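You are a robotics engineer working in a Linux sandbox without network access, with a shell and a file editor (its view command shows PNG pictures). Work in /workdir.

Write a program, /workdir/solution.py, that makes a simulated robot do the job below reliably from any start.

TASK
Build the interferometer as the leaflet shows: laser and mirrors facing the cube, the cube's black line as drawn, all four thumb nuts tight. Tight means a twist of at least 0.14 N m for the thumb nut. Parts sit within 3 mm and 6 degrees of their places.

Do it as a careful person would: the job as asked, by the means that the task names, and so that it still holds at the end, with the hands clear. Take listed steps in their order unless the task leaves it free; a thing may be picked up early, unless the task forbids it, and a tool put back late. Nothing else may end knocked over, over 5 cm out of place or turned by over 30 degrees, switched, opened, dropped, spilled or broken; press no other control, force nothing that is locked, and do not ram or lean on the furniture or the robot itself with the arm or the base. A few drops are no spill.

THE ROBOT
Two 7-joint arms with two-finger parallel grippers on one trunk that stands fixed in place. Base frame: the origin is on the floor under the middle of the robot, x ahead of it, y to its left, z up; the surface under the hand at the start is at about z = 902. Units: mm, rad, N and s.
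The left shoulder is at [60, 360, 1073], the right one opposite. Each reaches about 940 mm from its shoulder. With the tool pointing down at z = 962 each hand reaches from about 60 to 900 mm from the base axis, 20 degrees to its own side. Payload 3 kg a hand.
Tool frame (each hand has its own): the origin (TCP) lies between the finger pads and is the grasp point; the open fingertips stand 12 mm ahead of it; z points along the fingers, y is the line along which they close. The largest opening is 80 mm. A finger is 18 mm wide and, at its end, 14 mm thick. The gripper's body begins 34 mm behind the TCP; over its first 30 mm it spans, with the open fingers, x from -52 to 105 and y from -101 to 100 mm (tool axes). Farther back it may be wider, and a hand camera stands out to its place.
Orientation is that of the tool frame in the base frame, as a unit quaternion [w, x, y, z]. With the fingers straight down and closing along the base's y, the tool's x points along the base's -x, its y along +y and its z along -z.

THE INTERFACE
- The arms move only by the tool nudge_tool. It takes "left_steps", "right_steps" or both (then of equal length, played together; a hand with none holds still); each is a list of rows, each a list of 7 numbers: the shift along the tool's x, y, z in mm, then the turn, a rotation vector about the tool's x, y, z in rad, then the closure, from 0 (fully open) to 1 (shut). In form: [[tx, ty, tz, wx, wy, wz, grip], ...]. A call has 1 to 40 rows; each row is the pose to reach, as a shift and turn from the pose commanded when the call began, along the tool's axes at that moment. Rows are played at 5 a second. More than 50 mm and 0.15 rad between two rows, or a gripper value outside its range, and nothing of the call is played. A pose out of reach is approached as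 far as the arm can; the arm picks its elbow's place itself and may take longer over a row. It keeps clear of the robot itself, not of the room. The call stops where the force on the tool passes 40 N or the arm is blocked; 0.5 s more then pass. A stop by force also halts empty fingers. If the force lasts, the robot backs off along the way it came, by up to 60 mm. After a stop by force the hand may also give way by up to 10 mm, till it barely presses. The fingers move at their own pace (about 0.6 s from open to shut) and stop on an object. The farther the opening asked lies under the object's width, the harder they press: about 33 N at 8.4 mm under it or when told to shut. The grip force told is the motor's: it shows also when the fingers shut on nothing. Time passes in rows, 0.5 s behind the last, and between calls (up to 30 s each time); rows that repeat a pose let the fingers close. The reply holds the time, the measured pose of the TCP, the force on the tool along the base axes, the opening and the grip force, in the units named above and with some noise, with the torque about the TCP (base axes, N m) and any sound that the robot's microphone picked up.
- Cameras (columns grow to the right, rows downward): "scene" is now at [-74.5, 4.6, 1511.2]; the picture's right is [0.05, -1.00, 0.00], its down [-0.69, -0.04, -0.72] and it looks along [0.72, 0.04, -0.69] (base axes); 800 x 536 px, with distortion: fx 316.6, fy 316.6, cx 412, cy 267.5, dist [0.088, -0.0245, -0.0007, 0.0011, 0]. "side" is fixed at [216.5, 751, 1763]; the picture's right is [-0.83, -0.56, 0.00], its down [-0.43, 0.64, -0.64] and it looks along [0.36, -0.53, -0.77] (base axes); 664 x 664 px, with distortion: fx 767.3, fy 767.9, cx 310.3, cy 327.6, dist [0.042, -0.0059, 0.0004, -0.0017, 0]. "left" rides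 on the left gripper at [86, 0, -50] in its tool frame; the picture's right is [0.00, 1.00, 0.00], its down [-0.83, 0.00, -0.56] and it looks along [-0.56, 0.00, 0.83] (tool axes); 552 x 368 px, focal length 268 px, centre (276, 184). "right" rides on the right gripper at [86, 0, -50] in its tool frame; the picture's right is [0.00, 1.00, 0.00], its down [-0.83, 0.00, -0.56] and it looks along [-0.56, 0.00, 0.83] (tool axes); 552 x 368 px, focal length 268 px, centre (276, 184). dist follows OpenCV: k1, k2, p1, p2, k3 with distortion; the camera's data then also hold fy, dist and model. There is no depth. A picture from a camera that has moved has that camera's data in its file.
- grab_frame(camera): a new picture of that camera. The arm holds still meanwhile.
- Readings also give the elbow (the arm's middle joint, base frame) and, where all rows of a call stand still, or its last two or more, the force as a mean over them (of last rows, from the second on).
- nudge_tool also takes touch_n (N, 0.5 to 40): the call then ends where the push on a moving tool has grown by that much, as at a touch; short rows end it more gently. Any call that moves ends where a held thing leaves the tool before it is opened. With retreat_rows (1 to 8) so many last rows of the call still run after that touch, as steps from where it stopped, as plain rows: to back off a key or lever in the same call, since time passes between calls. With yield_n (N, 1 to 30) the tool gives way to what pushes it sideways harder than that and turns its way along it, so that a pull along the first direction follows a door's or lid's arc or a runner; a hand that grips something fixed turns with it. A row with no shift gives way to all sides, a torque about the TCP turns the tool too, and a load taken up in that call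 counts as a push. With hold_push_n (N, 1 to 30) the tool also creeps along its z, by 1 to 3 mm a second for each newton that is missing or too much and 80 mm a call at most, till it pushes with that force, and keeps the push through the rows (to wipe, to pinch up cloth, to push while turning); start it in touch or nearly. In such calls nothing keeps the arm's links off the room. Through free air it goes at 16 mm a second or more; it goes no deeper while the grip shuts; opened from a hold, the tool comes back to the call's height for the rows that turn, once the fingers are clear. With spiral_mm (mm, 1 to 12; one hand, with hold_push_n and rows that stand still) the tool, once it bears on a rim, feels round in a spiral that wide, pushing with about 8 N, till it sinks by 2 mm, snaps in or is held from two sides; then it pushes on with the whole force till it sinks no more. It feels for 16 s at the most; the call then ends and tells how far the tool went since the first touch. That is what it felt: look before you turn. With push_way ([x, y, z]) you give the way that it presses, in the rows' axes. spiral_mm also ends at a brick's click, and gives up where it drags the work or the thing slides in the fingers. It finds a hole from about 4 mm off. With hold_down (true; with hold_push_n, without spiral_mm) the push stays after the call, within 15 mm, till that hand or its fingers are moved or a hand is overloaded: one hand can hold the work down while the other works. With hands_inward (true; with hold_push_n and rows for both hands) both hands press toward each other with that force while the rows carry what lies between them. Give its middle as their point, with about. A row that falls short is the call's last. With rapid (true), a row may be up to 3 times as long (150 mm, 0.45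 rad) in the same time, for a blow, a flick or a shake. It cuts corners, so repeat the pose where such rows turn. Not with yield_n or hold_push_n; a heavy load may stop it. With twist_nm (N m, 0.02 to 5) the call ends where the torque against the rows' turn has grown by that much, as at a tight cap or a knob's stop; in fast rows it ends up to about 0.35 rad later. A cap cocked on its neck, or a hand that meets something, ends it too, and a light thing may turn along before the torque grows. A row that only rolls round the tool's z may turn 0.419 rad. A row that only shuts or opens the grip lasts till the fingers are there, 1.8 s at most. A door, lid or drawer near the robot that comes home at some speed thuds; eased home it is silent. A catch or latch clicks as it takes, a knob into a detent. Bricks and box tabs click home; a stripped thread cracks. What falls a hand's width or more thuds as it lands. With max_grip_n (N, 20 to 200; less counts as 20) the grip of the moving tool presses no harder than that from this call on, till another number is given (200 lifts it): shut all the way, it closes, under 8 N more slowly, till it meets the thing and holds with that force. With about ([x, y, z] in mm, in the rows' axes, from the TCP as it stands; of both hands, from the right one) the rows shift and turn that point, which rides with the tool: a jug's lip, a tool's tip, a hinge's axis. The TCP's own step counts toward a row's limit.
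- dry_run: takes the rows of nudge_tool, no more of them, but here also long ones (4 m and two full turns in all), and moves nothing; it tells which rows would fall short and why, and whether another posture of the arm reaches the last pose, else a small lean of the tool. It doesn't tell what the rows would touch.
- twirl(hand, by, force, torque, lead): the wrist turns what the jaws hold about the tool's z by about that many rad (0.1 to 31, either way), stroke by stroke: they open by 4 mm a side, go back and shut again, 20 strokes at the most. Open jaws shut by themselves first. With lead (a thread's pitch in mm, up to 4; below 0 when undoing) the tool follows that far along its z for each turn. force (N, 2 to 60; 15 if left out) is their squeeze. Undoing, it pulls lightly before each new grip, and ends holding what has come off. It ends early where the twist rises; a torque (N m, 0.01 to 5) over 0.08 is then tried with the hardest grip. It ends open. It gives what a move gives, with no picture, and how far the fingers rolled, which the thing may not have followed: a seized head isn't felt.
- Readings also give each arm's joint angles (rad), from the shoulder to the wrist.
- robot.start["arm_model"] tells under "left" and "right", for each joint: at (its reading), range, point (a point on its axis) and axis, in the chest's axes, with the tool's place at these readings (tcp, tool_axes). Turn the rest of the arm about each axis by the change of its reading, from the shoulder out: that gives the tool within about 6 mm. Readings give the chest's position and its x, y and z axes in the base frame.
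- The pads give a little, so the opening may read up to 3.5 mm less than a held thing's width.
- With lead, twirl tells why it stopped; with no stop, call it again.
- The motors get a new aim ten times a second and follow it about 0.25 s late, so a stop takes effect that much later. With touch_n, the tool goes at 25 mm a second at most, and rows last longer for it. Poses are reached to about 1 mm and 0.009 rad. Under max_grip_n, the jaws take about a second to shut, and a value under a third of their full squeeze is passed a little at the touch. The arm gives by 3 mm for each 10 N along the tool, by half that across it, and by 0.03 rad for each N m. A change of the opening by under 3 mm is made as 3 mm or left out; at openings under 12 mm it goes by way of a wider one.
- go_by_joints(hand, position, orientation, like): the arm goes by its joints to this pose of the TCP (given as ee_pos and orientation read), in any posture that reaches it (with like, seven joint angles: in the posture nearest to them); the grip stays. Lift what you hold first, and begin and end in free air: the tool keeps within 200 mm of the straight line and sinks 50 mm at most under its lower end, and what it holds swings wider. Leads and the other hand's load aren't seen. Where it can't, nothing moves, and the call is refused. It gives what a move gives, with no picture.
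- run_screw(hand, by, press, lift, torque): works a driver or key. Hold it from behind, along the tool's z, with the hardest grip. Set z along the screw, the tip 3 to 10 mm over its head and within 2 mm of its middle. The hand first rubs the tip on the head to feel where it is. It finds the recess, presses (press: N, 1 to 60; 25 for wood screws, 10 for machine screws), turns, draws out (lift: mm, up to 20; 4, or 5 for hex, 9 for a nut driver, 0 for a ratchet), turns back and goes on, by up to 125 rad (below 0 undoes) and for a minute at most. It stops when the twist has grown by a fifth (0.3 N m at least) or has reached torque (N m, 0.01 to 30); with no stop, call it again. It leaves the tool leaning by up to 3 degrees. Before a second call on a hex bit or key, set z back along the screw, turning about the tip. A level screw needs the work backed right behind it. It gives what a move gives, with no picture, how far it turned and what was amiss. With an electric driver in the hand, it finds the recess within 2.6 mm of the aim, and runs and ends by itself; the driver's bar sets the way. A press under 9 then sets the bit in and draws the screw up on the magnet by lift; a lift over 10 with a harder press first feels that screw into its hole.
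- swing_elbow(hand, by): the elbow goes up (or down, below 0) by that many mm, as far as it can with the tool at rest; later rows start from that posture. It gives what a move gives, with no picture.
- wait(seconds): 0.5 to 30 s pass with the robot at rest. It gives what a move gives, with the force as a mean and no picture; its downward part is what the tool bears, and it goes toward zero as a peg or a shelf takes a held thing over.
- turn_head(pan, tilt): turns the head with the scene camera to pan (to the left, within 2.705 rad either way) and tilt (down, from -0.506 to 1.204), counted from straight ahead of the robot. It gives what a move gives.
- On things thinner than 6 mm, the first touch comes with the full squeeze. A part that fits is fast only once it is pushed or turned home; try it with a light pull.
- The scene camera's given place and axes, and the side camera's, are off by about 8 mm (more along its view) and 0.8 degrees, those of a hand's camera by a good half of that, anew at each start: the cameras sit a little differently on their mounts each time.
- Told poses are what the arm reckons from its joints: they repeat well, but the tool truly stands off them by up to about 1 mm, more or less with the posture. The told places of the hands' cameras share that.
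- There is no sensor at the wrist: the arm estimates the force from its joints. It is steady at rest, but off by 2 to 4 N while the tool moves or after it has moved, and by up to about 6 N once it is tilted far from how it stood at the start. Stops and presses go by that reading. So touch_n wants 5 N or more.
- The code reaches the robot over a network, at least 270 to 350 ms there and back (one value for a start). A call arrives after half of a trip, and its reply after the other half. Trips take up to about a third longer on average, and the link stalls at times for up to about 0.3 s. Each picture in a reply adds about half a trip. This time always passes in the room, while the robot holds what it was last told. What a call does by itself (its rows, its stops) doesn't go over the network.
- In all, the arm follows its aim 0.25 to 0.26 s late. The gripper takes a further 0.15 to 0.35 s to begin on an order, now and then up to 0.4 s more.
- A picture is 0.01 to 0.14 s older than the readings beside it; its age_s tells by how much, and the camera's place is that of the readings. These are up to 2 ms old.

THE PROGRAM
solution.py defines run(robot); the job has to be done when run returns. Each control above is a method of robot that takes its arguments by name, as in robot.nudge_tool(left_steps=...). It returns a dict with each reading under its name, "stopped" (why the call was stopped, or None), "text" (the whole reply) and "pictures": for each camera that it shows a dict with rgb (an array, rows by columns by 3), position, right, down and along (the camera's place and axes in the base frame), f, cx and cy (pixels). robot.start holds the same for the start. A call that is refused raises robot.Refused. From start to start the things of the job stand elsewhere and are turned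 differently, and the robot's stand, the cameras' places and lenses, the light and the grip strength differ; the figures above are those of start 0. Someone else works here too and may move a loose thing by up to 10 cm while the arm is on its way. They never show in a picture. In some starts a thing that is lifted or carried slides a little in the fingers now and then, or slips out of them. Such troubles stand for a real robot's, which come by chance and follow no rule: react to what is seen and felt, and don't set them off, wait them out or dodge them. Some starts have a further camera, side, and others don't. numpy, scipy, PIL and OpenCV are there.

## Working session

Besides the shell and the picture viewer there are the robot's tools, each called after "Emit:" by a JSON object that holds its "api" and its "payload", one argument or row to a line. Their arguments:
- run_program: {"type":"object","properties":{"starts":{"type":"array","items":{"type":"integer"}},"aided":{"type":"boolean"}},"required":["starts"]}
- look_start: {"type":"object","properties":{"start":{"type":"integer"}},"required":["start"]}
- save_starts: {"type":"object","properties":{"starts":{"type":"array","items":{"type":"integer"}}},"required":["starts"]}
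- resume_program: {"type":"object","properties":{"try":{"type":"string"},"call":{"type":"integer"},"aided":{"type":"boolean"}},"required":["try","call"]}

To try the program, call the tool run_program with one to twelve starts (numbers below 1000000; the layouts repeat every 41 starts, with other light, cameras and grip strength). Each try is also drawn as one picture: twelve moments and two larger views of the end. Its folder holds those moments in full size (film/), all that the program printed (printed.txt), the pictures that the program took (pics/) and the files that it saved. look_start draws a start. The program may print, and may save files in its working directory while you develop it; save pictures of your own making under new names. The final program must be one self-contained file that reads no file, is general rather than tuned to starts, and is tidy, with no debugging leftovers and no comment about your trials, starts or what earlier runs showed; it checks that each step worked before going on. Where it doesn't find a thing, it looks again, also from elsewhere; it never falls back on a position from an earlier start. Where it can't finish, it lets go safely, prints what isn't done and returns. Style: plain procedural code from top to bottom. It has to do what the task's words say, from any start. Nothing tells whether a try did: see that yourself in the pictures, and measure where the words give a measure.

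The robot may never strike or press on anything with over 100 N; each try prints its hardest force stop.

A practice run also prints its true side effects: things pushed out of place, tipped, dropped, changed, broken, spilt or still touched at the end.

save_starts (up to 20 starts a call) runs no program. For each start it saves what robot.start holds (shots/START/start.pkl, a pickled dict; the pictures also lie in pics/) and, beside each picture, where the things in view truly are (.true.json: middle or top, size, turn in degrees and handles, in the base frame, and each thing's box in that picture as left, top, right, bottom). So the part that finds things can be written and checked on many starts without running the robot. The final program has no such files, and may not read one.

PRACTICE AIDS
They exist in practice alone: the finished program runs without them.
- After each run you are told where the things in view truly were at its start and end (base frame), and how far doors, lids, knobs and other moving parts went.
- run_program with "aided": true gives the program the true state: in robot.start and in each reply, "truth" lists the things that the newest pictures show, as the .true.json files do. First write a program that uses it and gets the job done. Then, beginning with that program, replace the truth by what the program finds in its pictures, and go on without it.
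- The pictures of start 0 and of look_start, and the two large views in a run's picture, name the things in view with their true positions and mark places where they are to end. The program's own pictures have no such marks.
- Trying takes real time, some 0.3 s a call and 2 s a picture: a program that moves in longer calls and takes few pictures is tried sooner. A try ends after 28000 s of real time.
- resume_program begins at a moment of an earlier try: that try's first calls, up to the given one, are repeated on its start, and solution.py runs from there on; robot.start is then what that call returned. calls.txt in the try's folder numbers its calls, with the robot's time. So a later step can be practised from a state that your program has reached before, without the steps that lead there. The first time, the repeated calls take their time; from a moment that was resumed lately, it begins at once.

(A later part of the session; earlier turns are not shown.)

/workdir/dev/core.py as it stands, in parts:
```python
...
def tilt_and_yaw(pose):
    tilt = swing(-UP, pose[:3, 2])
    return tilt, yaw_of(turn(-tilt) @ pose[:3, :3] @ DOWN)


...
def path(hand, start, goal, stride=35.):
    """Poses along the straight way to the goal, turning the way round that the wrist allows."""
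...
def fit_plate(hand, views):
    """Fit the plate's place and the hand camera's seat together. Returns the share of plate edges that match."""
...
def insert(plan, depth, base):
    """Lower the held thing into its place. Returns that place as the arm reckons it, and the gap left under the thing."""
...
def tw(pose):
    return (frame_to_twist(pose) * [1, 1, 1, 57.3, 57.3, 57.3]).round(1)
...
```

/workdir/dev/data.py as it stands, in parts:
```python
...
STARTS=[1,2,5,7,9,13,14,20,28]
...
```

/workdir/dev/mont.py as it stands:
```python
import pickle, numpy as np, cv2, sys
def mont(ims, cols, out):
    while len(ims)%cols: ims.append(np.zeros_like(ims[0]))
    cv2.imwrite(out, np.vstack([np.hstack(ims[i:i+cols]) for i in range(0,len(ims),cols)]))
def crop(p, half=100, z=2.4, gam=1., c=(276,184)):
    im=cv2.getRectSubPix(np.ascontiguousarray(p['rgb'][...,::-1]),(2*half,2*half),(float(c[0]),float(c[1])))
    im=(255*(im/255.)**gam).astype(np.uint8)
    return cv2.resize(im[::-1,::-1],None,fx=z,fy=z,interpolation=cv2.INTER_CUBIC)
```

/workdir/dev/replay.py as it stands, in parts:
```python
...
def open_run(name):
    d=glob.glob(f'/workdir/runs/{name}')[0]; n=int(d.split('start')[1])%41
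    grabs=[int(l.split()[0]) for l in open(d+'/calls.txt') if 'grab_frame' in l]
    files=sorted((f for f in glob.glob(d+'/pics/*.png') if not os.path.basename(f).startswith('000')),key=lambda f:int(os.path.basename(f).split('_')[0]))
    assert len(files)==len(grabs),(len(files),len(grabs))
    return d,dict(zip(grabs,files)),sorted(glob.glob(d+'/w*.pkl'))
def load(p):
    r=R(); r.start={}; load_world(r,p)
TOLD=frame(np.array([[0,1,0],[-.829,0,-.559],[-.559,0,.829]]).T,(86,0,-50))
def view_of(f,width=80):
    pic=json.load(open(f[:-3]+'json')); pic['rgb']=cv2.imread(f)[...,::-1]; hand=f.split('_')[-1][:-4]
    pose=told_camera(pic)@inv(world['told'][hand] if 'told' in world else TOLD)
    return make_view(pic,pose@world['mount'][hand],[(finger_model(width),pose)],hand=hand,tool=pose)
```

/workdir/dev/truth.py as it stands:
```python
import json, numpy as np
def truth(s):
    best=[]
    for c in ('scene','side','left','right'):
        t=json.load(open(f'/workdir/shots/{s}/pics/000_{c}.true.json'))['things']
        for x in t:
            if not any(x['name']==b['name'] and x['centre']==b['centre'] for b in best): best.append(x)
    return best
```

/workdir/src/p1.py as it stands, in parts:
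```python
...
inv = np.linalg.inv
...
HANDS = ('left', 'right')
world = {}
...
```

```bash
cd /workdir; cat src/p8.py; cat src/dev_tools.py; cat dev/build.sh; cat dev/edit.py
```

```text
# Looking round

PLATE_LOOKS = [((10, 25), 330, 0, -.4), ((10, 25), 280, -1.1, -.2), ((20, 25), 290, .8, -.1), ((0, 0), 210, -.4, .15),
               ((-10, 40), 200, -1.7, -.4)]
BENCH_LOOKS = [(-220, 130), (-220, 400), (-30, 430), (-10, 260), (170, 290), (170, 450)]


def set_up(robot):
    start = robot.start
    world.update({'robot': robot, 'reading': dict(start), 'arm model': start['arm_model'], 'arms': {}, 'mount': {}, 'rack': None, 'carrying': None,
                  'failures': {hand: [] for hand in HANDS},
                  'chest': frame(np.transpose(start['chest axes']), start['chest position']), 'closure': dict.fromkeys(HANDS, 0.),
                  'things': [dict(kind=kind, model=MODELS[kind], pose=None, held=None, step=None) for kind, *_ in STEPS]})
    for hand in HANDS:
        places, axes, pose = skeleton(hand, np.array(start[hand + '_joint angles']))
        low, high = start['arm_model'][hand]['range'][6]
        world['arms'][hand] = (places[0], -np.sign(pose[:3, 2] @ axes[6]) * (low + high) / 2, (high - low) / 2)
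        world['mount'][hand] = inv(tool(hand)) @ told_camera(start['pictures'][hand])


def find_plate():
    picture = world['robot'].start['pictures']['scene']
    score, world['plate'] = guess_plate([make_view(picture, told_camera(picture))], upright(620, 0, 912), 260)
    world['leaflet'] = world['plate'] @ BEHIND_PLATE
    for thing in world['things']:
        thing['last place'] = world['plate'][:3, 3]


def calibrate(hand):
    views = []
    for (x, y), distance, yaw, pitch in PLATE_LOOKS:
        views += look(hand, carry(world['plate'], [x, y, 0]), distance, side_of(hand) * yaw, pitch)
    if hand == HANDS[0]:
        world['plate'] = guess_plate(views, world['plate'], 48)[1]
    support = fit_plate(hand, views)
    note('plate', hand, support, tw(world['plate']))  # DEV
    return views


def survey(hand):
    views = []
    for x, y in BENCH_LOOKS:
        place = carry(world['plate'], [x, 25 + side_of(hand) * y, 0])
        views += look(hand, place, 290, -.5 * azimuth(hand, place), -.3)
    return views


def look_for(thing):
    """Search for a lost thing round its last place, with one hand and then with the other, and then everywhere."""
    views, place = [], thing['last place']
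    for hand in sorted(HANDS, key=lambda hand: norm(place - world['arms'][hand][0])):
        for distance, yaw in ((240, -1.2), (240, 1.2), (330, 0)):
            views += look(hand, place, distance, yaw)
        identify(views, place)
        if thing['pose'] is not None:
            return
    identify(views + survey('left') + survey('right'), place)


# Taking and placing

def lower(hand, level, pace=1.5, touch=8.):
    """Go straight down to a level until the hand meets something. Returns the level reached."""
    way = level - tool(hand)[2, 3]
    stopped = shift(hand, np.linspace(0, way * UP, int(abs(way) / pace) + 2)[1:], touch_n=touch)
    if stopped: note('   lower', stopped[:170], tool(hand)[2, 3] - level, world['reading'][hand + '_ft_force'])  # DEV
    reached = tool(hand)[2, 3]
    if not stopped and reached > level + 1.2:
        shift(hand, [(reached - level) * UP])
    return reached


def settle(hand, goal, point):
    """Bring a point that rides with the tool more exactly over its place than a single move does."""
    play(hand, path(hand, tool(hand), goal))
    for attempt in range(15):
        miss = carry(goal - tool(hand), point) * [1, 1, 0]
        miss *= abs(miss) > .2
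        if not miss.any():
            break
        shift(hand, [2 * np.sign(miss), .7 * miss, .7 * miss])


def refit(thing, pose, views, reaches=(8, 5, 3, 2), **spreads):
    """Fit a thing to close views. Returns the share of its edges that match, and its pose."""
    result = fit([loose_body(thing['model'], pose, **spreads)], views, reaches, surroundings(thing), wobble=STEADY)
    keep('fit', views[-1], [(thing['model'], result['poses'][0])])  # DEV
    note('  fit', world['n'], result['support'][0], result['seen'][0], tw(inv(pose) @ result['poses'][0]))  # DEV
    return result['support'][0], views[-1]['camera'] @ inv(result['cameras'][-1]) @ result['poses'][0]


def lose(thing, place):
    thing.update({'pose': None, 'held': None, 'step': None, 'last place': np.r_[place[:2], world['plate'][2, 3]]})
    raise RuntimeError(f'the {thing["kind"]} is not where it should be')


def fit_held(thing, held, view, pivot, spreads):
    """Fit a held thing to a view from its own hand. Returns the share of its edges that match, and its pose in the tool."""
    result = fit([(thing['model'], view['tool'] @ held, pivot, np.array(spreads))], [view], (10, 6, 4, 3, 2),
                 surroundings(thing), wobble=FIXED)
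    note('  held', opening(view['hand']), result['support'][0], result['seen'][0], tw(inv(view['tool']) @ result['poses'][0] @ inv(thing['held'])))  # DEV
    return result['support'][0], inv(view['tool']) @ result['poses'][0]


def grasp_pose(plan, pose):
    grasp = pose @ plan['hold']
    return about(grasp[:3, 3], plan['skew']) @ grasp


def take(plan):
    """Pick a thing up and measure how it sits in the fingers."""
    hand, thing, hold = plan['hand'], plan['thing'], plan['hold']
    park(other_hand(hand))
    if world['closure'][hand] > 0:
        set_jaws(hand, 80)
    grasp = grasp_pose(plan, plan['start'])
    travel(hand, raised(grasp, max(60, world['plate'][2, 3] + 85 - grasp[2, 3])))
    arrange_elbow(hand, path(hand, tool(hand), grasp))
    views = [snapshot(hand)]
    support, pose = refit(thing, plan['start'], views, (10, 6, 4, 3, 2), rise=.7)
    if support < .55:
        lose(thing, grasp[:3, 3])
    grasp, gap = grasp_pose(plan, pose), min(plan['width'] + OPEN_TO_TAKE, 80)
    set_jaws(hand, gap)
    play(hand, [raised(grasp, tool(hand)[2, 3] - grasp[2, 3] - 5)])
    if lower(hand, grasp[2, 3], 3.) > grasp[2, 3] + 2:
        lose(thing, grasp[:3, 3])
    support, pose = refit(thing, pose, views + [snapshot(hand)], (5, 3, 2, 2), rise=1.)
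    set_jaws(hand, 0)
    if not -4 < opening(hand) - plan['width'] < 2:
        set_jaws(hand, gap)
        lose(thing, grasp[:3, 3])
    thing.update(pose=None, held=twist_to_frame(frame_to_twist(inv(tool(hand)) @ grasp_pose(plan, pose)) * [1, 0, 1, 0, 1, 0]) @ inv(hold))
    world['carrying'] = plan
    view = snapshot(hand)
    level = view['tool'] @ frame(turn([0, np.arctan2(view['tool'][2, 0], view['tool'][2, 2]), 0]))
    thing['support'], thing['held'] = fit_held(thing, thing['held'], view, level, [.8, .4, .15, .007, .015, .007])
    keep('held', view, [(thing['model'], view['tool'] @ thing['held'])])  # DEV
    move(hand, raised(tool(hand), 25), 12.)


def check_hold(hand, thing):
    """Take a picture of the held thing and follow it if it has slid in the fingers. Returns the view."""
    view, model = snapshot(hand), thing['model']
    support, held = fit_held(thing, thing['held'], view, view['tool'], [.4, .3, .4, .007, .015, .007])
    change = frame_to_twist(held @ inv(thing['held']))
    if support < .8 * thing['support'] or norm(change[:3]) > .8 or norm(change[3:]) > .03:
        shifts = grid(np.arange(-6, 7), [0], np.arange(-3, 4)).reshape(-1, 3)
        tries = []
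        for sunk, angle in itertools.product(np.arange(0, 43, 6), np.arange(-.6, .61, .06)):
            pose = raised(view['tool'] @ frame(turn([0, angle, 0])) @ thing['held'], -sunk)
            scores = edge_scores(model, pose, shifts @ view['tool'][:3, :3].T, [view], surroundings(thing))
            tries.append((scores.max(), frame(EYE, shifts[scores.argmax()]) @ inv(view['tool']) @ pose))
        guesses = [thing['held']] + [guess for _, guess in sorted(tries, key=lambda item: -item[0])[:6]]
        fits = [fit_held(thing, guess, view, view['tool'], [3, .3, 3, .01, .1, .01]) for guess in guesses]
        support, held = max(fits + [(support + .04, held)], key=lambda item: item[0])
        keep('slid', view, [(thing['model'], view['tool'] @ held)])  # DEV
        note('  SLID', world['n'], support, tw(held @ inv(thing['held'])))  # DEV
    if support < .4:
        raise RuntimeError(f'the {thing["kind"]} has shifted in the fingers')
    thing.update(held=held, support=support)
    return view


def sight_target(views, target, base, load=()):
    """Where the arm has to take a place on the plate to be, judged from the plate and the parts on it."""
    placed = [thing for thing in world['things'] if thing['step'] is not None]
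    bodies = [(PLATE, world['plate'], world['plate'], FIXED)] + [loose_body(thing['model'], thing['pose'], .4, .1, .003) for thing in placed]
    views = [dict(view, screens=view['screens'] + [(thing['model'], view['tool'] @ thing['held']) for thing in load]) for view in views]
    result = fit(bodies, views, (6, 4, 3, 2), wobble=STEADY, mount=spread(.8, .8, .002, .002))
    error = views[-1]['camera'] @ inv(result['cameras'][-1])
    t0 = target  # DEV
    for thing, pose in zip(placed, result['poses'][1:]):
        if thing['step'] == base:
            target = pose @ inv(thing['pose']) @ target
    keep('above', views[-1], [(b[0], error @ p) for b, p in zip(bodies, result['poses'])] + [(t['model'], views[-1]['tool'] @ t['held']) for t in load])  # DEV
    note('  target', world['n'], result['support'][0], result['seen'][0], (error @ t0 - t0)[:3, 3], tw(inv(t0) @ target))  # DEV
    return error @ target


def insert(plan, depth, base):
    """Lower the held thing into its place. Returns that place as the arm reckons it, and the gap left under the thing."""
    hand, thing = plan['hand'], plan['thing']
    travel(hand, raised(plan['end'], depth + 45) @ inv(thing['held']), thing)
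    arrange_elbow(hand, path(hand, tool(hand), plan['end'] @ inv(thing['held'])))
    views = [check_hold(hand, thing)]
    play(hand, path(hand, tool(hand), raised(plan['end'], depth + 7) @ inv(thing['held']), 12.))
    views.append(check_hold(hand, thing))
    target = sight_target(views, plan['end'], base, [thing])
    goal = target @ inv(thing['held'])
    settle(hand, raised(goal, depth + 3), carry(thing['held'], thing['model'].get('meets', [0, 0, 0])))
    gap = lower(hand, goal[2, 3] - 3) - goal[2, 3]
    if gap > thing['model'].get('thread', 0) + 2.5:
        before = tool(hand)  # DEV
        reply = command('nudge_tool', **{hand + '_steps': [[0.] * 6 + [1.]] * 2}, hold_push_n=8., spiral_mm=3., push_way=(-tool(hand)[2, :3]).tolist())
        note('  SPIRAL', gap, reply['stopped'], reply['text'].split('head pan')[-1][20:], (inv(before) @ tool(hand))[:3, 3], tw(inv(target) @ tool(hand) @ thing['held']))  # DEV
        gap = lower(hand, goal[2, 3] - 3) - goal[2, 3]
    note('  gap', gap, world['reading'][hand + '_ft_force'])  # DEV
    return target, gap


def let_go(plan, pose):
    """Open the fingers, rise, and look where the thing stands. Returns its pose."""
    hand, thing = plan['hand'], plan['thing']
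    thing.update(pose=pose, held=None)
    world['carrying'] = None
    set_jaws(hand, plan['width'] + OPEN_TO_LEAVE)
    move(hand, raised(tool(hand), 60), 15.)
    set_jaws(hand, 80)
    support, thing['pose'] = refit(thing, pose, [snapshot(hand)], rise=1.)
    if support < .5:
        lose(thing, pose[:3, 3])
    return thing['pose']


def set_down(plan):
    hand, thing = plan['hand'], plan['thing']
    goal = plan['end'] @ inv(thing['held']) @ frame(turn([0, plan['lean'], 0]))
    travel(hand, raised(goal, 45), thing)
    lower(hand, goal[2, 3] - 4, 2.5)
    let_go(plan, plan['end'])


def put(plan, number):
    """Put the held thing into its place on the plate and check that it sits there."""
    thing, (_, _, depth, base) = plan['thing'], STEPS[number]
    thread = thing['model'].get('thread', 0)
    for _ in range(3):
        target, gap = insert(plan, depth, base)
        if gap < thread + 2.5:
            break
        move(plan['hand'], raised(tool(plan['hand']), depth + 15 - gap), 12.)
    else:
        raise RuntimeError(f'the {thing["kind"]} does not go into its place')
    miss = frame_to_twist(inv(raised(target, thread)) @ let_go(plan, raised(target, thread)))
    if norm(miss[:3]) > 2.5 or norm(miss[3:5 if thread else 6]) > .07:
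        raise RuntimeError(f'the {thing["kind"]} does not sit right')
    thing.update(pose=raised(plan['end'], thread), step=number)


# Screwing the nuts, whose thread has a pitch of 1 mm

TIGHT, NUT_OPENING = .14, 32


def plan_strokes(nut, seat):
    """The hand, first tool pose and length of the strokes that turn a nut clockwise."""
    maps, step = height_maps(nut), .1
    best = (0, None, None, 0)
    for hand, tilt in itertools.product(HANDS, np.arange(-.5, .51, .1)):
        hold = tool_pose([0, 0, 19], 0, [0, tilt, 0]) @ upright(0, 0, -3)
        poses = np.array([seat @ upright(0, 0, 0, -step * k) @ hold for k in range(90)])
        roll, room = posture(hand, poses)
        free = (room > 3) & (posture(hand, raised(poses, 60))[1] > 0) & (clearance(maps, poses, hand_points(34)) >= 3)
        for first in range(63):
            length = step * (np.append(free[first:first + 25], False).argmin() - 1)
            score = length - 3 * abs(tilt) - .05 * abs(roll[first] + length / 2) + .001 * room[first]
            if length > .3 and score + 9 > best[0]:
                best = (score + 9, hand, poses[first], length)
    return best[1:]


def stroke(hand, start, stud, angle):
    """Let go of a nut, turn back, grip it and turn it clockwise by an angle."""
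    world['closure'][hand] = 1 - NUT_OPENING / 80
    stopped = play(hand, [tool(hand), *path(hand, tool(hand), start)])
    world['closure'][hand] = 1.
    if stopped or play(hand, [about(stud, -part) @ tool(hand) for part in np.linspace(0, angle, int(angle / .14) + 2)]):
        raise RuntimeError('the hand met something while turning a nut')
    if abs(opening(hand) - 21) > 3:
        raise RuntimeError('the nut is not between the fingers')


def release_twist(hand):
    """Let go of a nut. The drop in the torque reading, which is only steady at rest, is the twist that the nut bore."""
    before = world['reading'][hand + '_wrist_torque'][2]
    set_jaws(hand, NUT_OPENING)
    return before - world['reading'][hand + '_wrist_torque'][2]


def screw(nut, seat):
    """Run a nut down its stud, tighten it, and check its twist and its height."""
    hand, start, length = plan_strokes(nut, seat)
    if hand is None:
        raise RuntimeError('there is no room to turn the nut')
    note('  strokes', hand, length, np.degrees(np.arccos(-start[2, 2])))  # DEV
    park(other_hand(hand))
    travel(hand, raised(start, 50))
    arrange_elbow(hand, [start] + [about(seat[:3, 3], -angle) @ start for angle in np.arange(0, length, .2)])
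    error = sight_target([snapshot(hand)], seat, None) @ inv(seat)
    start, stud = error @ start, (error @ seat)[:3, 3]
    set_jaws(hand, NUT_OPENING)
    play(hand, [raised(start, 45)])
    if lower(hand, start[2, 3], 3.) > start[2, 3] + 3:
        raise RuntimeError('the fingers do not get round the nut')
    for _ in range(int(2 * np.pi * (nut['pose'][2, 3] - seat[2, 3] + .3) / length) + 1):
        stroke(hand, start, stud, length)
    twist = 0.
    for angle in np.minimum([.3, .43, .17, .56] * 2, length):
        stroke(hand, start, stud, angle)
        twist = release_twist(hand)
        note('  twist', angle, twist)  # DEV
        if twist > TIGHT + .02:
            break
    move(hand, raised(tool(hand), 60), 15.)
    set_jaws(hand, 80)
    pose = refit(nut, error @ seat, [snapshot(hand)], shift=.2, rise=3.)[1]
    height = pose[2, 3] - stud[2]
    nut.update(pose=raised(seat, np.clip(height, .5, 6)), tight=height < 1.5 and twist > TIGHT)
    if not nut['tight']:
        raise RuntimeError('the nut is not tight yet')
    nut['pose'] = seat


# The job

def recover():
    """After a mishap, set down what is still held, open the fingers and bring the hands up."""
    plan, world['carrying'] = world['carrying'], None
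    if plan:
        hand, thing = plan['hand'], plan['thing']
        set_jaws(hand, 0)
        if opening(hand) > EMPTY:
            world['carrying'] = plan
            set_down(plan_set_down(plan))
        else:
            thing.update({'held': None, 'last place': np.r_[tool(hand)[:2, 3], world['plate'][2, 3]]})
    for hand in HANDS:
        height = tool(hand)[2, 3] - world['plate'][2, 3]
        if world['closure'][hand] == 1:
            set_jaws(hand, opening(hand) + OPEN_TO_LEAVE)
        if height < 125:
            move(hand, raised(tool(hand), 130 - height), 15.)


def work_on(number):
    """Do the next thing that a step of the leaflet needs. Returns whether the step is done."""
    kind, place = STEPS[number][:2]
    save_world(number)  # DEV
    for thing in world['things']:
        if thing['step'] == number:
            if kind == 'thumb nut' and not thing.get('tight'):
                screw(thing, world['plate'] @ place)
            return True
    for thing in world['things']:
        if thing['pose'] is None:
            look_for(thing)
    plan = world['plan'] = plan_step(kind, world['plate'] @ place)
    note(number, plan['thing']['kind'], plan['hand'], plan['final'], plan['cost'], plan['width'], plan['hold'][:3, 3], 'tilts', np.degrees([np.arccos(-(plan[k] @ plan['hold'])[2, 2]) for k in ('start', 'end')]).round(), plan['lean'] or '', plan['skew'] or '')  # DEV
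    take(plan)
    if plan['final']:
        put(plan, number)
    else:
        set_down(plan)
    return False


def do_step(number):
    troubled = False
    for _ in range(16):
        try:
            if troubled:
                recover()
            troubled = False
            if work_on(number):
                return True
        except (RuntimeError, world['robot'].Refused) as trouble:
            print(f'Step {number + 1}: {trouble}')
            note(f'TROUBLE Step {number + 1}: {trouble}', world['calls'], tw(inv(world['plate']) @ tool('left'))[:3], tw(inv(world['plate']) @ tool('right'))[:3])  # DEV
            troubled = True
    return False


def run(robot):
    set_up(robot)
    find_plate()
    for hand in HANDS:
        move(hand, parking(hand))
    views = []
    for hand in HANDS:
        views += calibrate(hand) + survey(hand)
    for view in views:
        view['camera'] = view['tool'] @ world['mount'][view['hand']]
    fit_leaflet(views)
    identify(views)
    for number in range(len(STEPS)):
        if not do_step(number):
            print('NOT DONE', number)
            break
    for hand in HANDS:
        travel(hand, parking(hand))


np.set_printoptions(precision=2, suppress=True, linewidth=200)
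def note(*a):
    with open('log.txt', 'a') as f:
        print(*[round(float(x), 2) if isinstance(x, (float, np.floating)) else x for x in a], file=f)
def tw(pose):
    return (frame_to_twist(pose) * [1, 1, 1, 57.3, 57.3, 57.3]).round(1)
def keep(tag, view, items=()):
    im = cv2.resize((255 * (view['rgb'][..., ::-1] / 255.) ** .7).astype(np.uint8), None, fx=2, fy=2, interpolation=cv2.INTER_CUBIC)
    for m, X in items:
        rows = visible_edges(m, X, view, [(a, b) for a, b in items if b is not X])
        for q in (project(view, carry(inv(view['camera']) @ X, rows[:, :3])) + .5) * 2 - .5:
            im[int(round(q[1])), int(round(q[0]))] = (0, 255, 0)
    world['n'] = world.get('n', 0) + 1
    cv2.imwrite(f"k{world['n']:03d}_{tag}.jpg", im, [cv2.IMWRITE_JPEG_QUALITY, 93])
import pickle
def save_world(tag):
    w = {k: v for k, v in world.items() if k not in ('robot', 'things', 'reading', 'carrying')}
    w['things'] = [{k: v for k, v in t.items() if k != 'model'} for t in world['things']]
    pickle.dump(w, open(f"w{world.get('calls', 0):04d}_{tag}.pkl", 'wb'))
def load_world(robot, path):
    w = pickle.load(open(path, 'rb'))
    for t in w['things']: t['model'] = MODELS[t['kind']]
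    world.update(w, robot=robot, reading=dict(robot.start), carrying=None)
#!/bin/bash
cd /workdir/src; cat p[0-9]*.py dev_tools.py > /workdir/dev/core.py; cat /workdir/dev/core.py "$@" > /workdir/solution.py
import re
def sub(p, a, b):
    p='/workdir/src/'+p+'.py'; s=open(p).read(); assert s.count(a)==1, (p, a, s.count(a)); open(p,'w').write(s.replace(a,b))
def swap(p, name, new):
    p='/workdir/src/'+p+'.py'; s=open(p).read()
    i=s.index('\ndef %s('%name)+1; j=re.search(r'\n\n\n(?=\S)|\n*\Z', s[i:]).start()+i
    open(p,'w').write(s[:i]+new.strip('\n')+s[j:])
```

```bash
cd /workdir; cat /tmp/w/a.txt | tail -n +10; cat dev/lg.sh; ls; ls tries 2>/dev/null | tail -8; grep -h -E "^plate|ways|rack" */020_start*/log.txt | head -40; cat dev/t14.py
```

```text
16 (685, -87) 66s calls 245 joints 0+4 bad 0 ['6l* c2.9 23/23', '13l* c1.5 38/38']
17 (585, 63) 56s calls 227 joints 13+45 bad 0 []
#!/bin/bash
# the log of a try from the first step on, without the routine lines
sed -n '/^0 cell/,$p' /workdir/runs/$1/log.txt | grep -v "^  held\|^  fit\|^  target\|^   lower\|^  gap\|^  strokes" | sed 's/  */ /g; s/stopped in row.*measured one//' | uniq | cut -c1-150
dev
pics
runs
shots
solution.py
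src
start0
v
plate left 0.97 [585.1 -36.9 911.6   0.1  -0.    0.1]
plate right 0.96 [584.9 -37.3 913.7  -0.1  -0.    0.1]
  ways [-0. -0.  0. 62.]
rack 0.86 0.56
  ways [-13. -13.  -5.  -5.  -0.  -0.  -0.  -0.   2.   2.  12.  12.  13.  13.  14.  14.  15.  15.  16.  16.  17.  17.  82.  82.]
  ways [-13. -13. -12. -12.  -0.  -0.  -0.  -0.  -0.  -0.  -0.  -0.  -0.  -0.  -0.  -0.   2.   2.   3.   3.   6.   6.  19.  19.]
plate left 0.95 [634.8 -87.1 913.   -0.    0.    0.1]
plate right 0.96 [634.7 -87.5 912.   -0.1   0.    0. ]
  ways [-16.  -0.   0.  46.]
  ways [-18. -18. -14. -14.  -8.  -8.  -5.  -5.  -5.  -5.  -0.  -0.  -0.  -0.  -0.  -0.  -0.  -0.   0.   0.   0.   0.  80.  80.]
rack 0.83 0.61
  ways [-12. -12.  -9.  -9.  -8.  -8.  -1.  -1.  -0.  -0.  -0.  -0.  -0.  -0.  -0.  -0.   0.   0.   0.   0.   9.   9.  62.  62.]
  ways [-18. -18. -10. -10.  -6.  -6.  -5.  -5.  -4.  -4.  -2.  -2.  -0.  -0.  -0.  -0.  -0.  -0.  -0.  -0.   2.   2.  62.  62.]
  ways [ 8.  8. 28. 28.]
plate left 0.97 [584.3 -37.2 912.    0.1   0.1  -0.3]
plate right 0.96 [584.6 -36.8 911.1  -0.    0.1   0.4]
  ways [-0.  0.  4. 46.]
rack 0.84 0.68
  ways [-20. -20. -15. -15.  -8.  -8.  -8.  -8.  -7.  -7.  -0.  -0.  -0.  -0.   0.   0.   0.   0.   0.   0.  12.  12.  41.  41.]
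plate left 0.91 [633.5 113.1 912.8   0.    0.1  -0.1]
plate right 0.88 [633.9 112.9 916.3   0.1  -0.   -0.2]
  ways [-5. -1. -0. 24.]
rack 0.73 0.62
  ways [-22. -22. -19. -19. -15. -15.  -5.  -5.  -2.  -2.  -0.  -0.  -0.  -0.   3.   3.   5.   5.   7.   7.   8.   8.  74.  74.]
"""planning for toppled parts"""
from fake import *
import time
n=int(sys.argv[1]); rng=np.random.default_rng(n)
r=prepare(n)
for number,(kind,place,depth,base) in enumerate(STEPS):
    t=[t for t in world['things'] if t['kind']==kind and t['step'] is None][0]; m=t['model']; out=[]; t0=time.time()
    if str(number) in sys.argv[2:]:
      for rest in rests(m)[1:]:
        spots=free_spots(m,height_maps(t),carry(world['plate'],[rng.uniform(-150,100),rng.uniform(-300,300),0]))
        t['pose']=resting(m,turn([0,0,rng.uniform(0,6.28)])@rest,spots[0]); o='[%s]'%np.round(rest[2],1)
        for attempt in range(5):
            for u in world['things']:
                if u is not t and u['kind']==kind: u['kind']='x'
            try: plan=plan_step(kind,world['plate']@place); H=plan['hold']
            except RuntimeError: o+=' INF'; plan=dict(cost=0); break
            finally:
                for u in world['things']:
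                    if u['kind']=='x': u['kind']=kind
            if plan['thing'] is not t or plan['skew']: o+=' (%s %s)'%(plan['thing']['kind'],plan['skew'])
            tl=np.degrees([np.arccos(-(plan[k]@H)[2,2]) for k in('start','end')])
            o+=' %d/%d%s'%(*tl.round(),'!' if plan['final'] else 'L' if plan['lean'] else '')
            plan['thing']['pose']=plan['end']
            if plan['final']: break
        out.append(o)
      print(kind,round(time.time()-t0),*out,flush=True)
    t.update(pose=world['plate']@place,step=number)
```

```bash
cd /workdir; cat dev/replay.py; cat dev/fake.py | head -70; ls runs | tr '\n' ' '; grep -h -E "^plate" runs/01*/log.txt | cut -c1-50 | paste - - | head -30
```

```text
"""views of a try, rebuilt from its pictures"""
from data import *
import core, glob, json, re, os
class R: pass
def open_run(name):
    d=glob.glob(f'/workdir/runs/{name}')[0]; n=int(d.split('start')[1])%41
    grabs=[int(l.split()[0]) for l in open(d+'/calls.txt') if 'grab_frame' in l]
    files=sorted((f for f in glob.glob(d+'/pics/*.png') if not os.path.basename(f).startswith('000')),key=lambda f:int(os.path.basename(f).split('_')[0]))
    assert len(files)==len(grabs),(len(files),len(grabs))
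    return d,dict(zip(grabs,files)),sorted(glob.glob(d+'/w*.pkl'))
def load(p):
    r=R(); r.start={}; load_world(r,p)
TOLD=frame(np.array([[0,1,0],[-.829,0,-.559],[-.559,0,.829]]).T,(86,0,-50))
def view_of(f,width=80):
    pic=json.load(open(f[:-3]+'json')); pic['rgb']=cv2.imread(f)[...,::-1]; hand=f.split('_')[-1][:-4]
    pose=told_camera(pic)@inv(world['told'][hand] if 'told' in world else TOLD)
    return make_view(pic,pose@world['mount'][hand],[(finger_model(width),pose)],hand=hand,tool=pose)
"""kinematic stand-in for planner tests"""
from data import *
import core
class Fake:
    def __init__(s,n):
        s.start=pickle.load(open(f'/workdir/shots/{n}/start.pkl','rb')); s.calls=0; s.joints=0
        s.q={h:np.array(s.start[h+'_joint angles']) for h in HANDS}; s.w={h:80. for h in HANDS}; s.bad=0
    def read(s):
        r={'stopped':None,'text':''}
        for h in HANDS:
            T=skeleton(h,s.q[h])[2]; x,y,z,w=Rotation.from_matrix(T[:3,:3]).as_quat()
            r.update({h+'_ee_pos':T[:3,3],h+'_orientation':[w,x,y,z],h+'_width':s.w[h],h+'_joint angles':s.q[h].copy()})
        return r
    def nudge_tool(s,**a):
        s.calls+=1
        for h in HANDS:
            if h+'_steps' in a:
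                base=tool(h); prev=np.zeros(6)
                for row in a[h+'_steps']:
                    row=np.array(row); assert norm(row[:3]-prev[:3])<=50 and Rotation.from_matrix(turn(row[3:6])@turn(prev[3:6]).T).magnitude()<=.15; prev=row
                    s.q[h]=joints_for(h,s.q[h],base@twist_to_frame(row[:6]))[0]; s.w[h]=80*(1-row[6]); s.bad+=not arm_is_free(h,s.q[h])
        return s.read()
    def go_by_joints(s,hand,position,orientation,like):
        s.joints+=1; s.q[hand]=np.array(like); return s.read()
def prepare(n):
    r=Fake(n); set_up(r); T=truth(n)
    world['plate']=upright(*PL[n],912); world['leaflet']=world['plate']@BEHIND_PLATE
    for k,X,tilt in true_things(n):
        m=missing(k)
        if m: m[0]['pose']=X
        if k=='lens cell': world['rack']=X@upright(55,0,-4)
    return r
G=pickle.load(open('/workdir/dev/guess.pkl','rb'))
PL={n:(585+50*round((g[0,3]-585)/50),-37+50*round((g[1,3]+37)/50)) for n,g in G.items()}
PL={n:(min(x,685),y) for n,(x,y) in PL.items()}
import os
for n in PL:
    if os.path.exists(f'/tmp/plate{n}.pkl'): PL[n]=pickle.load(open(f'/tmp/plate{n}.pkl','rb'))
002_start1 004_start0 005_start0 006_start0 007_start0 008_start1 008_start2 009_start13 009_start14 009_start2 009_start20 009_start28 009_start29 009_start3 009_start5 009_start7 009_start9 010_start0 011_start0 012_start0 013_start0 014_start0 015_start0 016_start0 017_start1 018_start1 019_start1 020_start0 020_start1 020_start2 020_start3 grep: runs/01*/log.txt: No such file or directory
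```

```bash
cd /workdir; kill 4263; ls runs/020_start3 | head -20; ls runs/009_start13 runs/009_start13/pics | head -60 | tr '\n' ' '; cat dev/data.py; cat dev/t10.py; ls /tmp/*.pkl | head -50 | tr '\n' ' '
```

```text
calls.txt
film
film.png
k001_found.jpg
k002_found.jpg
k003_found.jpg
k004_found.jpg
k005_found.jpg
k006_found.jpg
k007_found.jpg
k008_found.jpg
k009_found.jpg
k010_found.jpg
k011_found.jpg
k012_found.jpg
k013_found.jpg
log.txt
pics
printed.txt
solution.py
runs/009_start13: calls.txt data.pkl film film.png pics printed.txt solution.py  runs/009_start13/pics: 000_left.json 000_left.png 000_right.json 000_right.png 000_scene.json 000_scene.png 000_side.json 000_side.png 004_scene.json 004_scene.png 006_left.json 006_left.png 009_left.json 009_left.png 012_left.json 012_left.png 014_left.json 014_left.png 017_left.json 017_left.png 021_left.json 021_left.png 023_left.json 023_left.png 026_left.json 026_left.png 029_left.json 029_left.png 031_left.json 031_left.png 034_left.json 034_left.png 038_right.json 038_right.png 040_right.json 040_right.png 043_right.json 043_right.png 045_right.json 045_right.png 048_right.json 048_right.png 052_right.json 052_right.png 055_right.json 055_right.png 057_right.json 057_right.png 060_right.json 060_right.png import sys; sys.path.insert(0,'/workdir/dev')
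from core import *
import pickle, glob
from mont import mont
from truth import truth
np.set_printoptions(precision=2,suppress=True,linewidth=170)
def load(s,verbose=False):
    d=pickle.load(open(sorted(glob.glob(f'/workdir/runs/00[89]_start{s}/data.pkl'))[-1],'rb'))
    world.update(plate=d['guess'],mount=d['mount'],things=[],rack=None)
    V=[]
    for v in d['views']:
        V.append(make_view(dict(rgb=cv2.imdecode(v['png'],1),f=268.,cx=276,cy=184),v['tool']@world['mount'][v['hand']],[(finger_model(80),v['tool'])],hand=v['hand'],tool=v['tool'],tag=v['tag']))
    for h in HANDS:
        m0=world['mount'][h]; cal=[v for v in V if v['hand']==h and v['tag']=='cal']
        if h=='left': world['plate']=guess_plate(cal,world['plate'],48)[1]
        sup=fit_plate(h,cal)
        if verbose: print(s,h,'support %.2f'%sup,frame_to_twist(world['plate'])*[1,1,1,1e3,1e3,1e3],frame_to_twist(inv(m0)@world['mount'][h])*[1,1,1,1e3,1e3,1e3])
    for v in V:
        v['camera']=v['tool']@world['mount'][v['hand']]
    return V,d
STARTS=[1,2,5,7,9,13,14,20,28]

def cached(s):
    import os
    f=f'/tmp/cache{s}.pkl'
    if not os.path.exists(f):
        V,d=load(s); pickle.dump((V,d['scene'],world['plate'],world['mount']),open(f,'wb'))
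    V,sc,pl,m=pickle.load(open(f,'rb')); world.update(plate=pl,mount=m,things=[],rack=None)
    for v in V: v['screens']=v['screens'][:1]
    world['leaflet']=pl@BEHIND_PLATE
    return V,sc
def true_things(s):
    out=[]
    for t in truth(s):
        X=upright(*t['centre'][:2],t['centre'][2]-MODELS[t['name']]['middle'][2],np.radians(t['yaw']))
        if t['name']=='laser head': X=X@upright(-4,0,0)
        out.append((t['name'],X,t['tilt']))
    return out
def overlay(v,items,z=1,gam=.6):
    im=cv2.resize((255*(v['rgb'][...,::-1]/255.)**gam).astype(np.uint8),None,fx=z,fy=z,interpolation=cv2.INTER_CUBIC)
    for m,X in items:
        rows=visible_edges(m,X,v)
        for q in (project(v,carry(inv(v['camera'])@X,rows[:,:3]))+.5)*z-.5: im[int(round(q[1])),int(round(q[0]))]=(0,255,0)
    return im
from data import *
import time
for s in map(int,sys.argv[1:]):
    V,sc=cached(s); t0=time.time(); sup=fit_leaflet(V); T=true_things(s)
    world['things']=[dict(kind=k,model=MODELS[k],pose=None) for k,*_ in STEPS]
    identify(V); t1=time.time()
    out=[]
    for t in world['things']:
        if t['pose'] is None: out.append('MISSING '+t['kind']); continue
        X=t['pose']; m=t['model']
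        e=min((norm((X-Y)[:3,3]),abs(np.degrees(wrap(yaw_of(X)-yaw_of(Y),2*np.pi/m['turns'])))) for k,Y,_ in T if k==t['kind'])
        if e[0]>2.5 or (e[1]>3 and m['turns']<9) or X[2,2]<.99: out.append('%s e%.1f %.1f up%.2f'%(t['kind'],*e,X[2,2]))
    print(s,round(t1-t0),round(sup,2),out,flush=True)
/tmp/cache1.pkl /tmp/cache13.pkl /tmp/cache14.pkl /tmp/cache2.pkl /tmp/cache20.pkl /tmp/cache28.pkl /tmp/cache5.pkl /tmp/cache7.pkl /tmp/cache9.pkl /tmp/cases.pkl /tmp/plate1.pkl /tmp/plate13.pkl /tmp/plate14.pkl /tmp/plate2.pkl /tmp/plate20.pkl /tmp/plate28.pkl /tmp/plate5.pkl /tmp/plate7.pkl /tmp/plate9.pkl /tmp/res1.pkl /tmp/res13.pkl /tmp/res14.pkl /tmp/res2.pkl /tmp/res20.pkl /tmp/res28.pkl /tmp/res5.pkl /tmp/res7.pkl /tmp/res9.pkl 
```

```bash
cd /workdir; cat > dev/t15.py <<'E'
"""calibration quality"""
from replay import *
import sys
def cal_views(name):
    d,files,ws=open_run(name); n=int(d.split('start')[1])
    st=json.load(open(d+'/pics/000_left.json'))
    load(ws[0]); V={}
    for h in HANDS:
        fs=[f for c,f in sorted(files.items()) if f.endswith(h+'.png')][:5]
        world['mount'][h]=TOLD.copy(); V[h]=[view_of(f) for f in fs]
    return V
if __name__=='__main__':
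  for name in sys.argv[1:]:
    V=cal_views(name)
    for h in HANDS:
        world['plate'][2,3]=912
        s=fit_plate(h,V[h]); print(name,h,round(s,2),tw(world['plate']),tw(inv(TOLD)@world['mount'][h]), 'tilts',np.degrees([np.arccos(-v['tool'][2,2]) for v in V[h]]).round(), 'yaw',np.degrees([tilt_and_yaw(v['tool'])[1] for v in V[h]]).round())
E
cd /tmp/w; python3 /workdir/dev/t15.py 020_start0 020_start1 020_start2 020_start3; cat > /tmp/w/x.py <<'E'
import sys; sys.path.insert(0,'/workdir/dev')
from data import *
for s in STARTS: load(s,True)
E
python3 x.py
```

```text
020_start0 left 0.97 [584.1 -37.5 911.7   0.1   0.1  -0. ] [-8.  -2.5 -1.2  0.2 -0.3  0.1] tilts [17. 11.  6. 11. 22.] yaw [ -35.  -98.   11.  -61. -132.]
020_start0 right 0.96 [585.4 -36.8 912.1   0.1   0.1   0. ] [ 1.  -3.9 -6.7  0.1  0.1 -0.4] tilts [17. 11.  5. 12. 23.] yaw [ 33.  96. -13.  54. 132.]
020_start1 left 0.96 [635.4 -86.3 912.7  -0.    0.    0.1] [ 4.7 -1.5 -0.7 -0.5  0.2 -0.2] tilts [ 6.  5.  5. 12. 22.] yaw [ -35.  -98.   12.  -60. -132.]
020_start1 right 0.96 [634.2 -87.2 912.1  -0.    0.   -0.1] [ 5.1 -2.8  8.6  0.1 -0.6  0.4] tilts [11. 11.  5. 12. 23.] yaw [ 27.  90. -19.  49. 126.]
020_start2 left 0.97 [586.1 -37.6 913.2   0.   -0.    0.1] [ 0.8  3.  -3.1  0.2 -0.   0. ] tilts [17. 11.  5. 12. 23.] yaw [ -33.  -95.   13.  -58. -130.]
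020_start2 right 0.96 [584.4 -36.2 912.2  -0.   -0.   -0. ] [-0.7 -1.4 -4.3 -0.2 -0.  -0.3] tilts [17. 11.  5. 12. 23.] yaw [ 33.  96. -13.  55. 132.]
020_start3 left 0.92 [632.7 113.8 912.1   0.1   0.1  -0.1] [-1.   3.2  4.   0.4  0.4 -0. ] tilts [11. 11.  5. 12. 23.] yaw [ -18.  -81.   28.  -44. -115.]
020_start3 right 0.89 [634.5 112.  913.7  -0.    0.    0.1] [ 1.2  6.4  2.1 -0.1 -0.4 -0. ] tilts [nan nan nan 12. 23.] yaw [ 40. 103.  -6.  63. 140.]
1 left support 0.96 [634.55 -87.03 911.39   0.35   0.91  -4.42] [ 4.13 -2.23 -0.2  -8.18  2.3   2.1 ]
1 right support 0.97 [634.84 -86.66 912.59   1.88   0.98  -5.23] [  5.36  -2.22   8.82  -0.65 -10.84  10.68]
2 left support 0.94 [584.49 -37.23 913.33  -0.84   0.72  -2.08] [ 0.59  2.29 -4.    4.75  0.12  2.51]
2 right support 0.98 [583.93 -36.87 912.38  -2.3    1.42  -0.1 ] [-0.63 -0.83 -4.3  -2.43 -2.39 -4.12]
5 left support 0.94 [684.55 -36.94 911.68   1.36   0.06  -3.7 ] [ 1.25  0.93  1.08  9.64 -3.11  3.94]
5 right support 0.97 [684.31 -37.6  911.34  -0.89   1.31  -4.54] [-2.16 -0.98  2.29 11.51 -3.17  0.84]
7 left support 0.94 [684.61  12.67 913.14   1.04   0.41   1.07] [ 6.27  0.78 -0.81 -0.68  1.07  0.42]
7 right support 0.95 [684.92  12.98 912.38  -1.58  -0.92  -1.36] [-3.81 -1.99 -0.36  4.11  2.95  0.76]
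9 left support 0.93 [585.65 -37.26 911.32   0.72  -1.7   -0.86] [ 2.09 -0.65  0.17  7.82  7.57 -3.54]
9 right support 0.92 [584.55 -36.62 912.26  -0.7   -3.41   1.77] [-8.29 -3.69 -3.33 -3.05 -8.81 -9.78]
13 left support 0.94 [584.87  62.51 911.38  -1.49   1.76   5.73] [ -0.47   0.45   7.69  -4.07   2.61 -10.8 ]
13 right support 0.88 [584.53  62.93 913.95  -1.74  -2.83  -4.02] [-1.29 -4.05 -1.1   5.04 -2.39  6.01]
14 left support 0.90 [683.98 -86.52 912.49   1.95   0.54  -6.17] [ 2.04 -3.85 -0.84 -1.22  3.03 -0.77]
14 right support 0.86 [684.45 -86.71 911.48   1.09  -0.13   0.21] [-1.06 -1.17  3.2  -5.04 -1.42 -4.03]
20 left support 0.97 [635.23 -36.72 912.26   0.98  -0.54   1.25] [-4.12 -1.55 -6.74 -5.93 -3.76 -8.47]
20 right support 0.98 [634.27 -37.03 913.18   0.24   0.64  -3.47] [ 4.44  2.74  1.94 -2.7   6.47  0.13]
28 left support 0.96 [684.7   13.13 913.17   1.68  -0.35  -0.83] [-0.61  0.04 -5.81 12.96  8.43 -1.91]
28 right support 0.96 [685.01  13.62 913.49   1.75  -1.92   0.47] [ 2.31 -3.3   9.94 -5.45 -1.56  2.29]/workdir/dev/t15.py:17: RuntimeWarning: invalid value encountered in arccos
  s=fit_plate(h,V[h]); print(name,h,round(s,2),tw(world['plate']),tw(inv(TOLD)@world['mount'][h]), 'tilts',np.degrees([np.arccos(-v['tool'][2,2]) for v in V[h]]).round(), 'yaw',np.degrees([tilt_and_yaw(v['tool'])[1] for v in V[h]]).round())
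```

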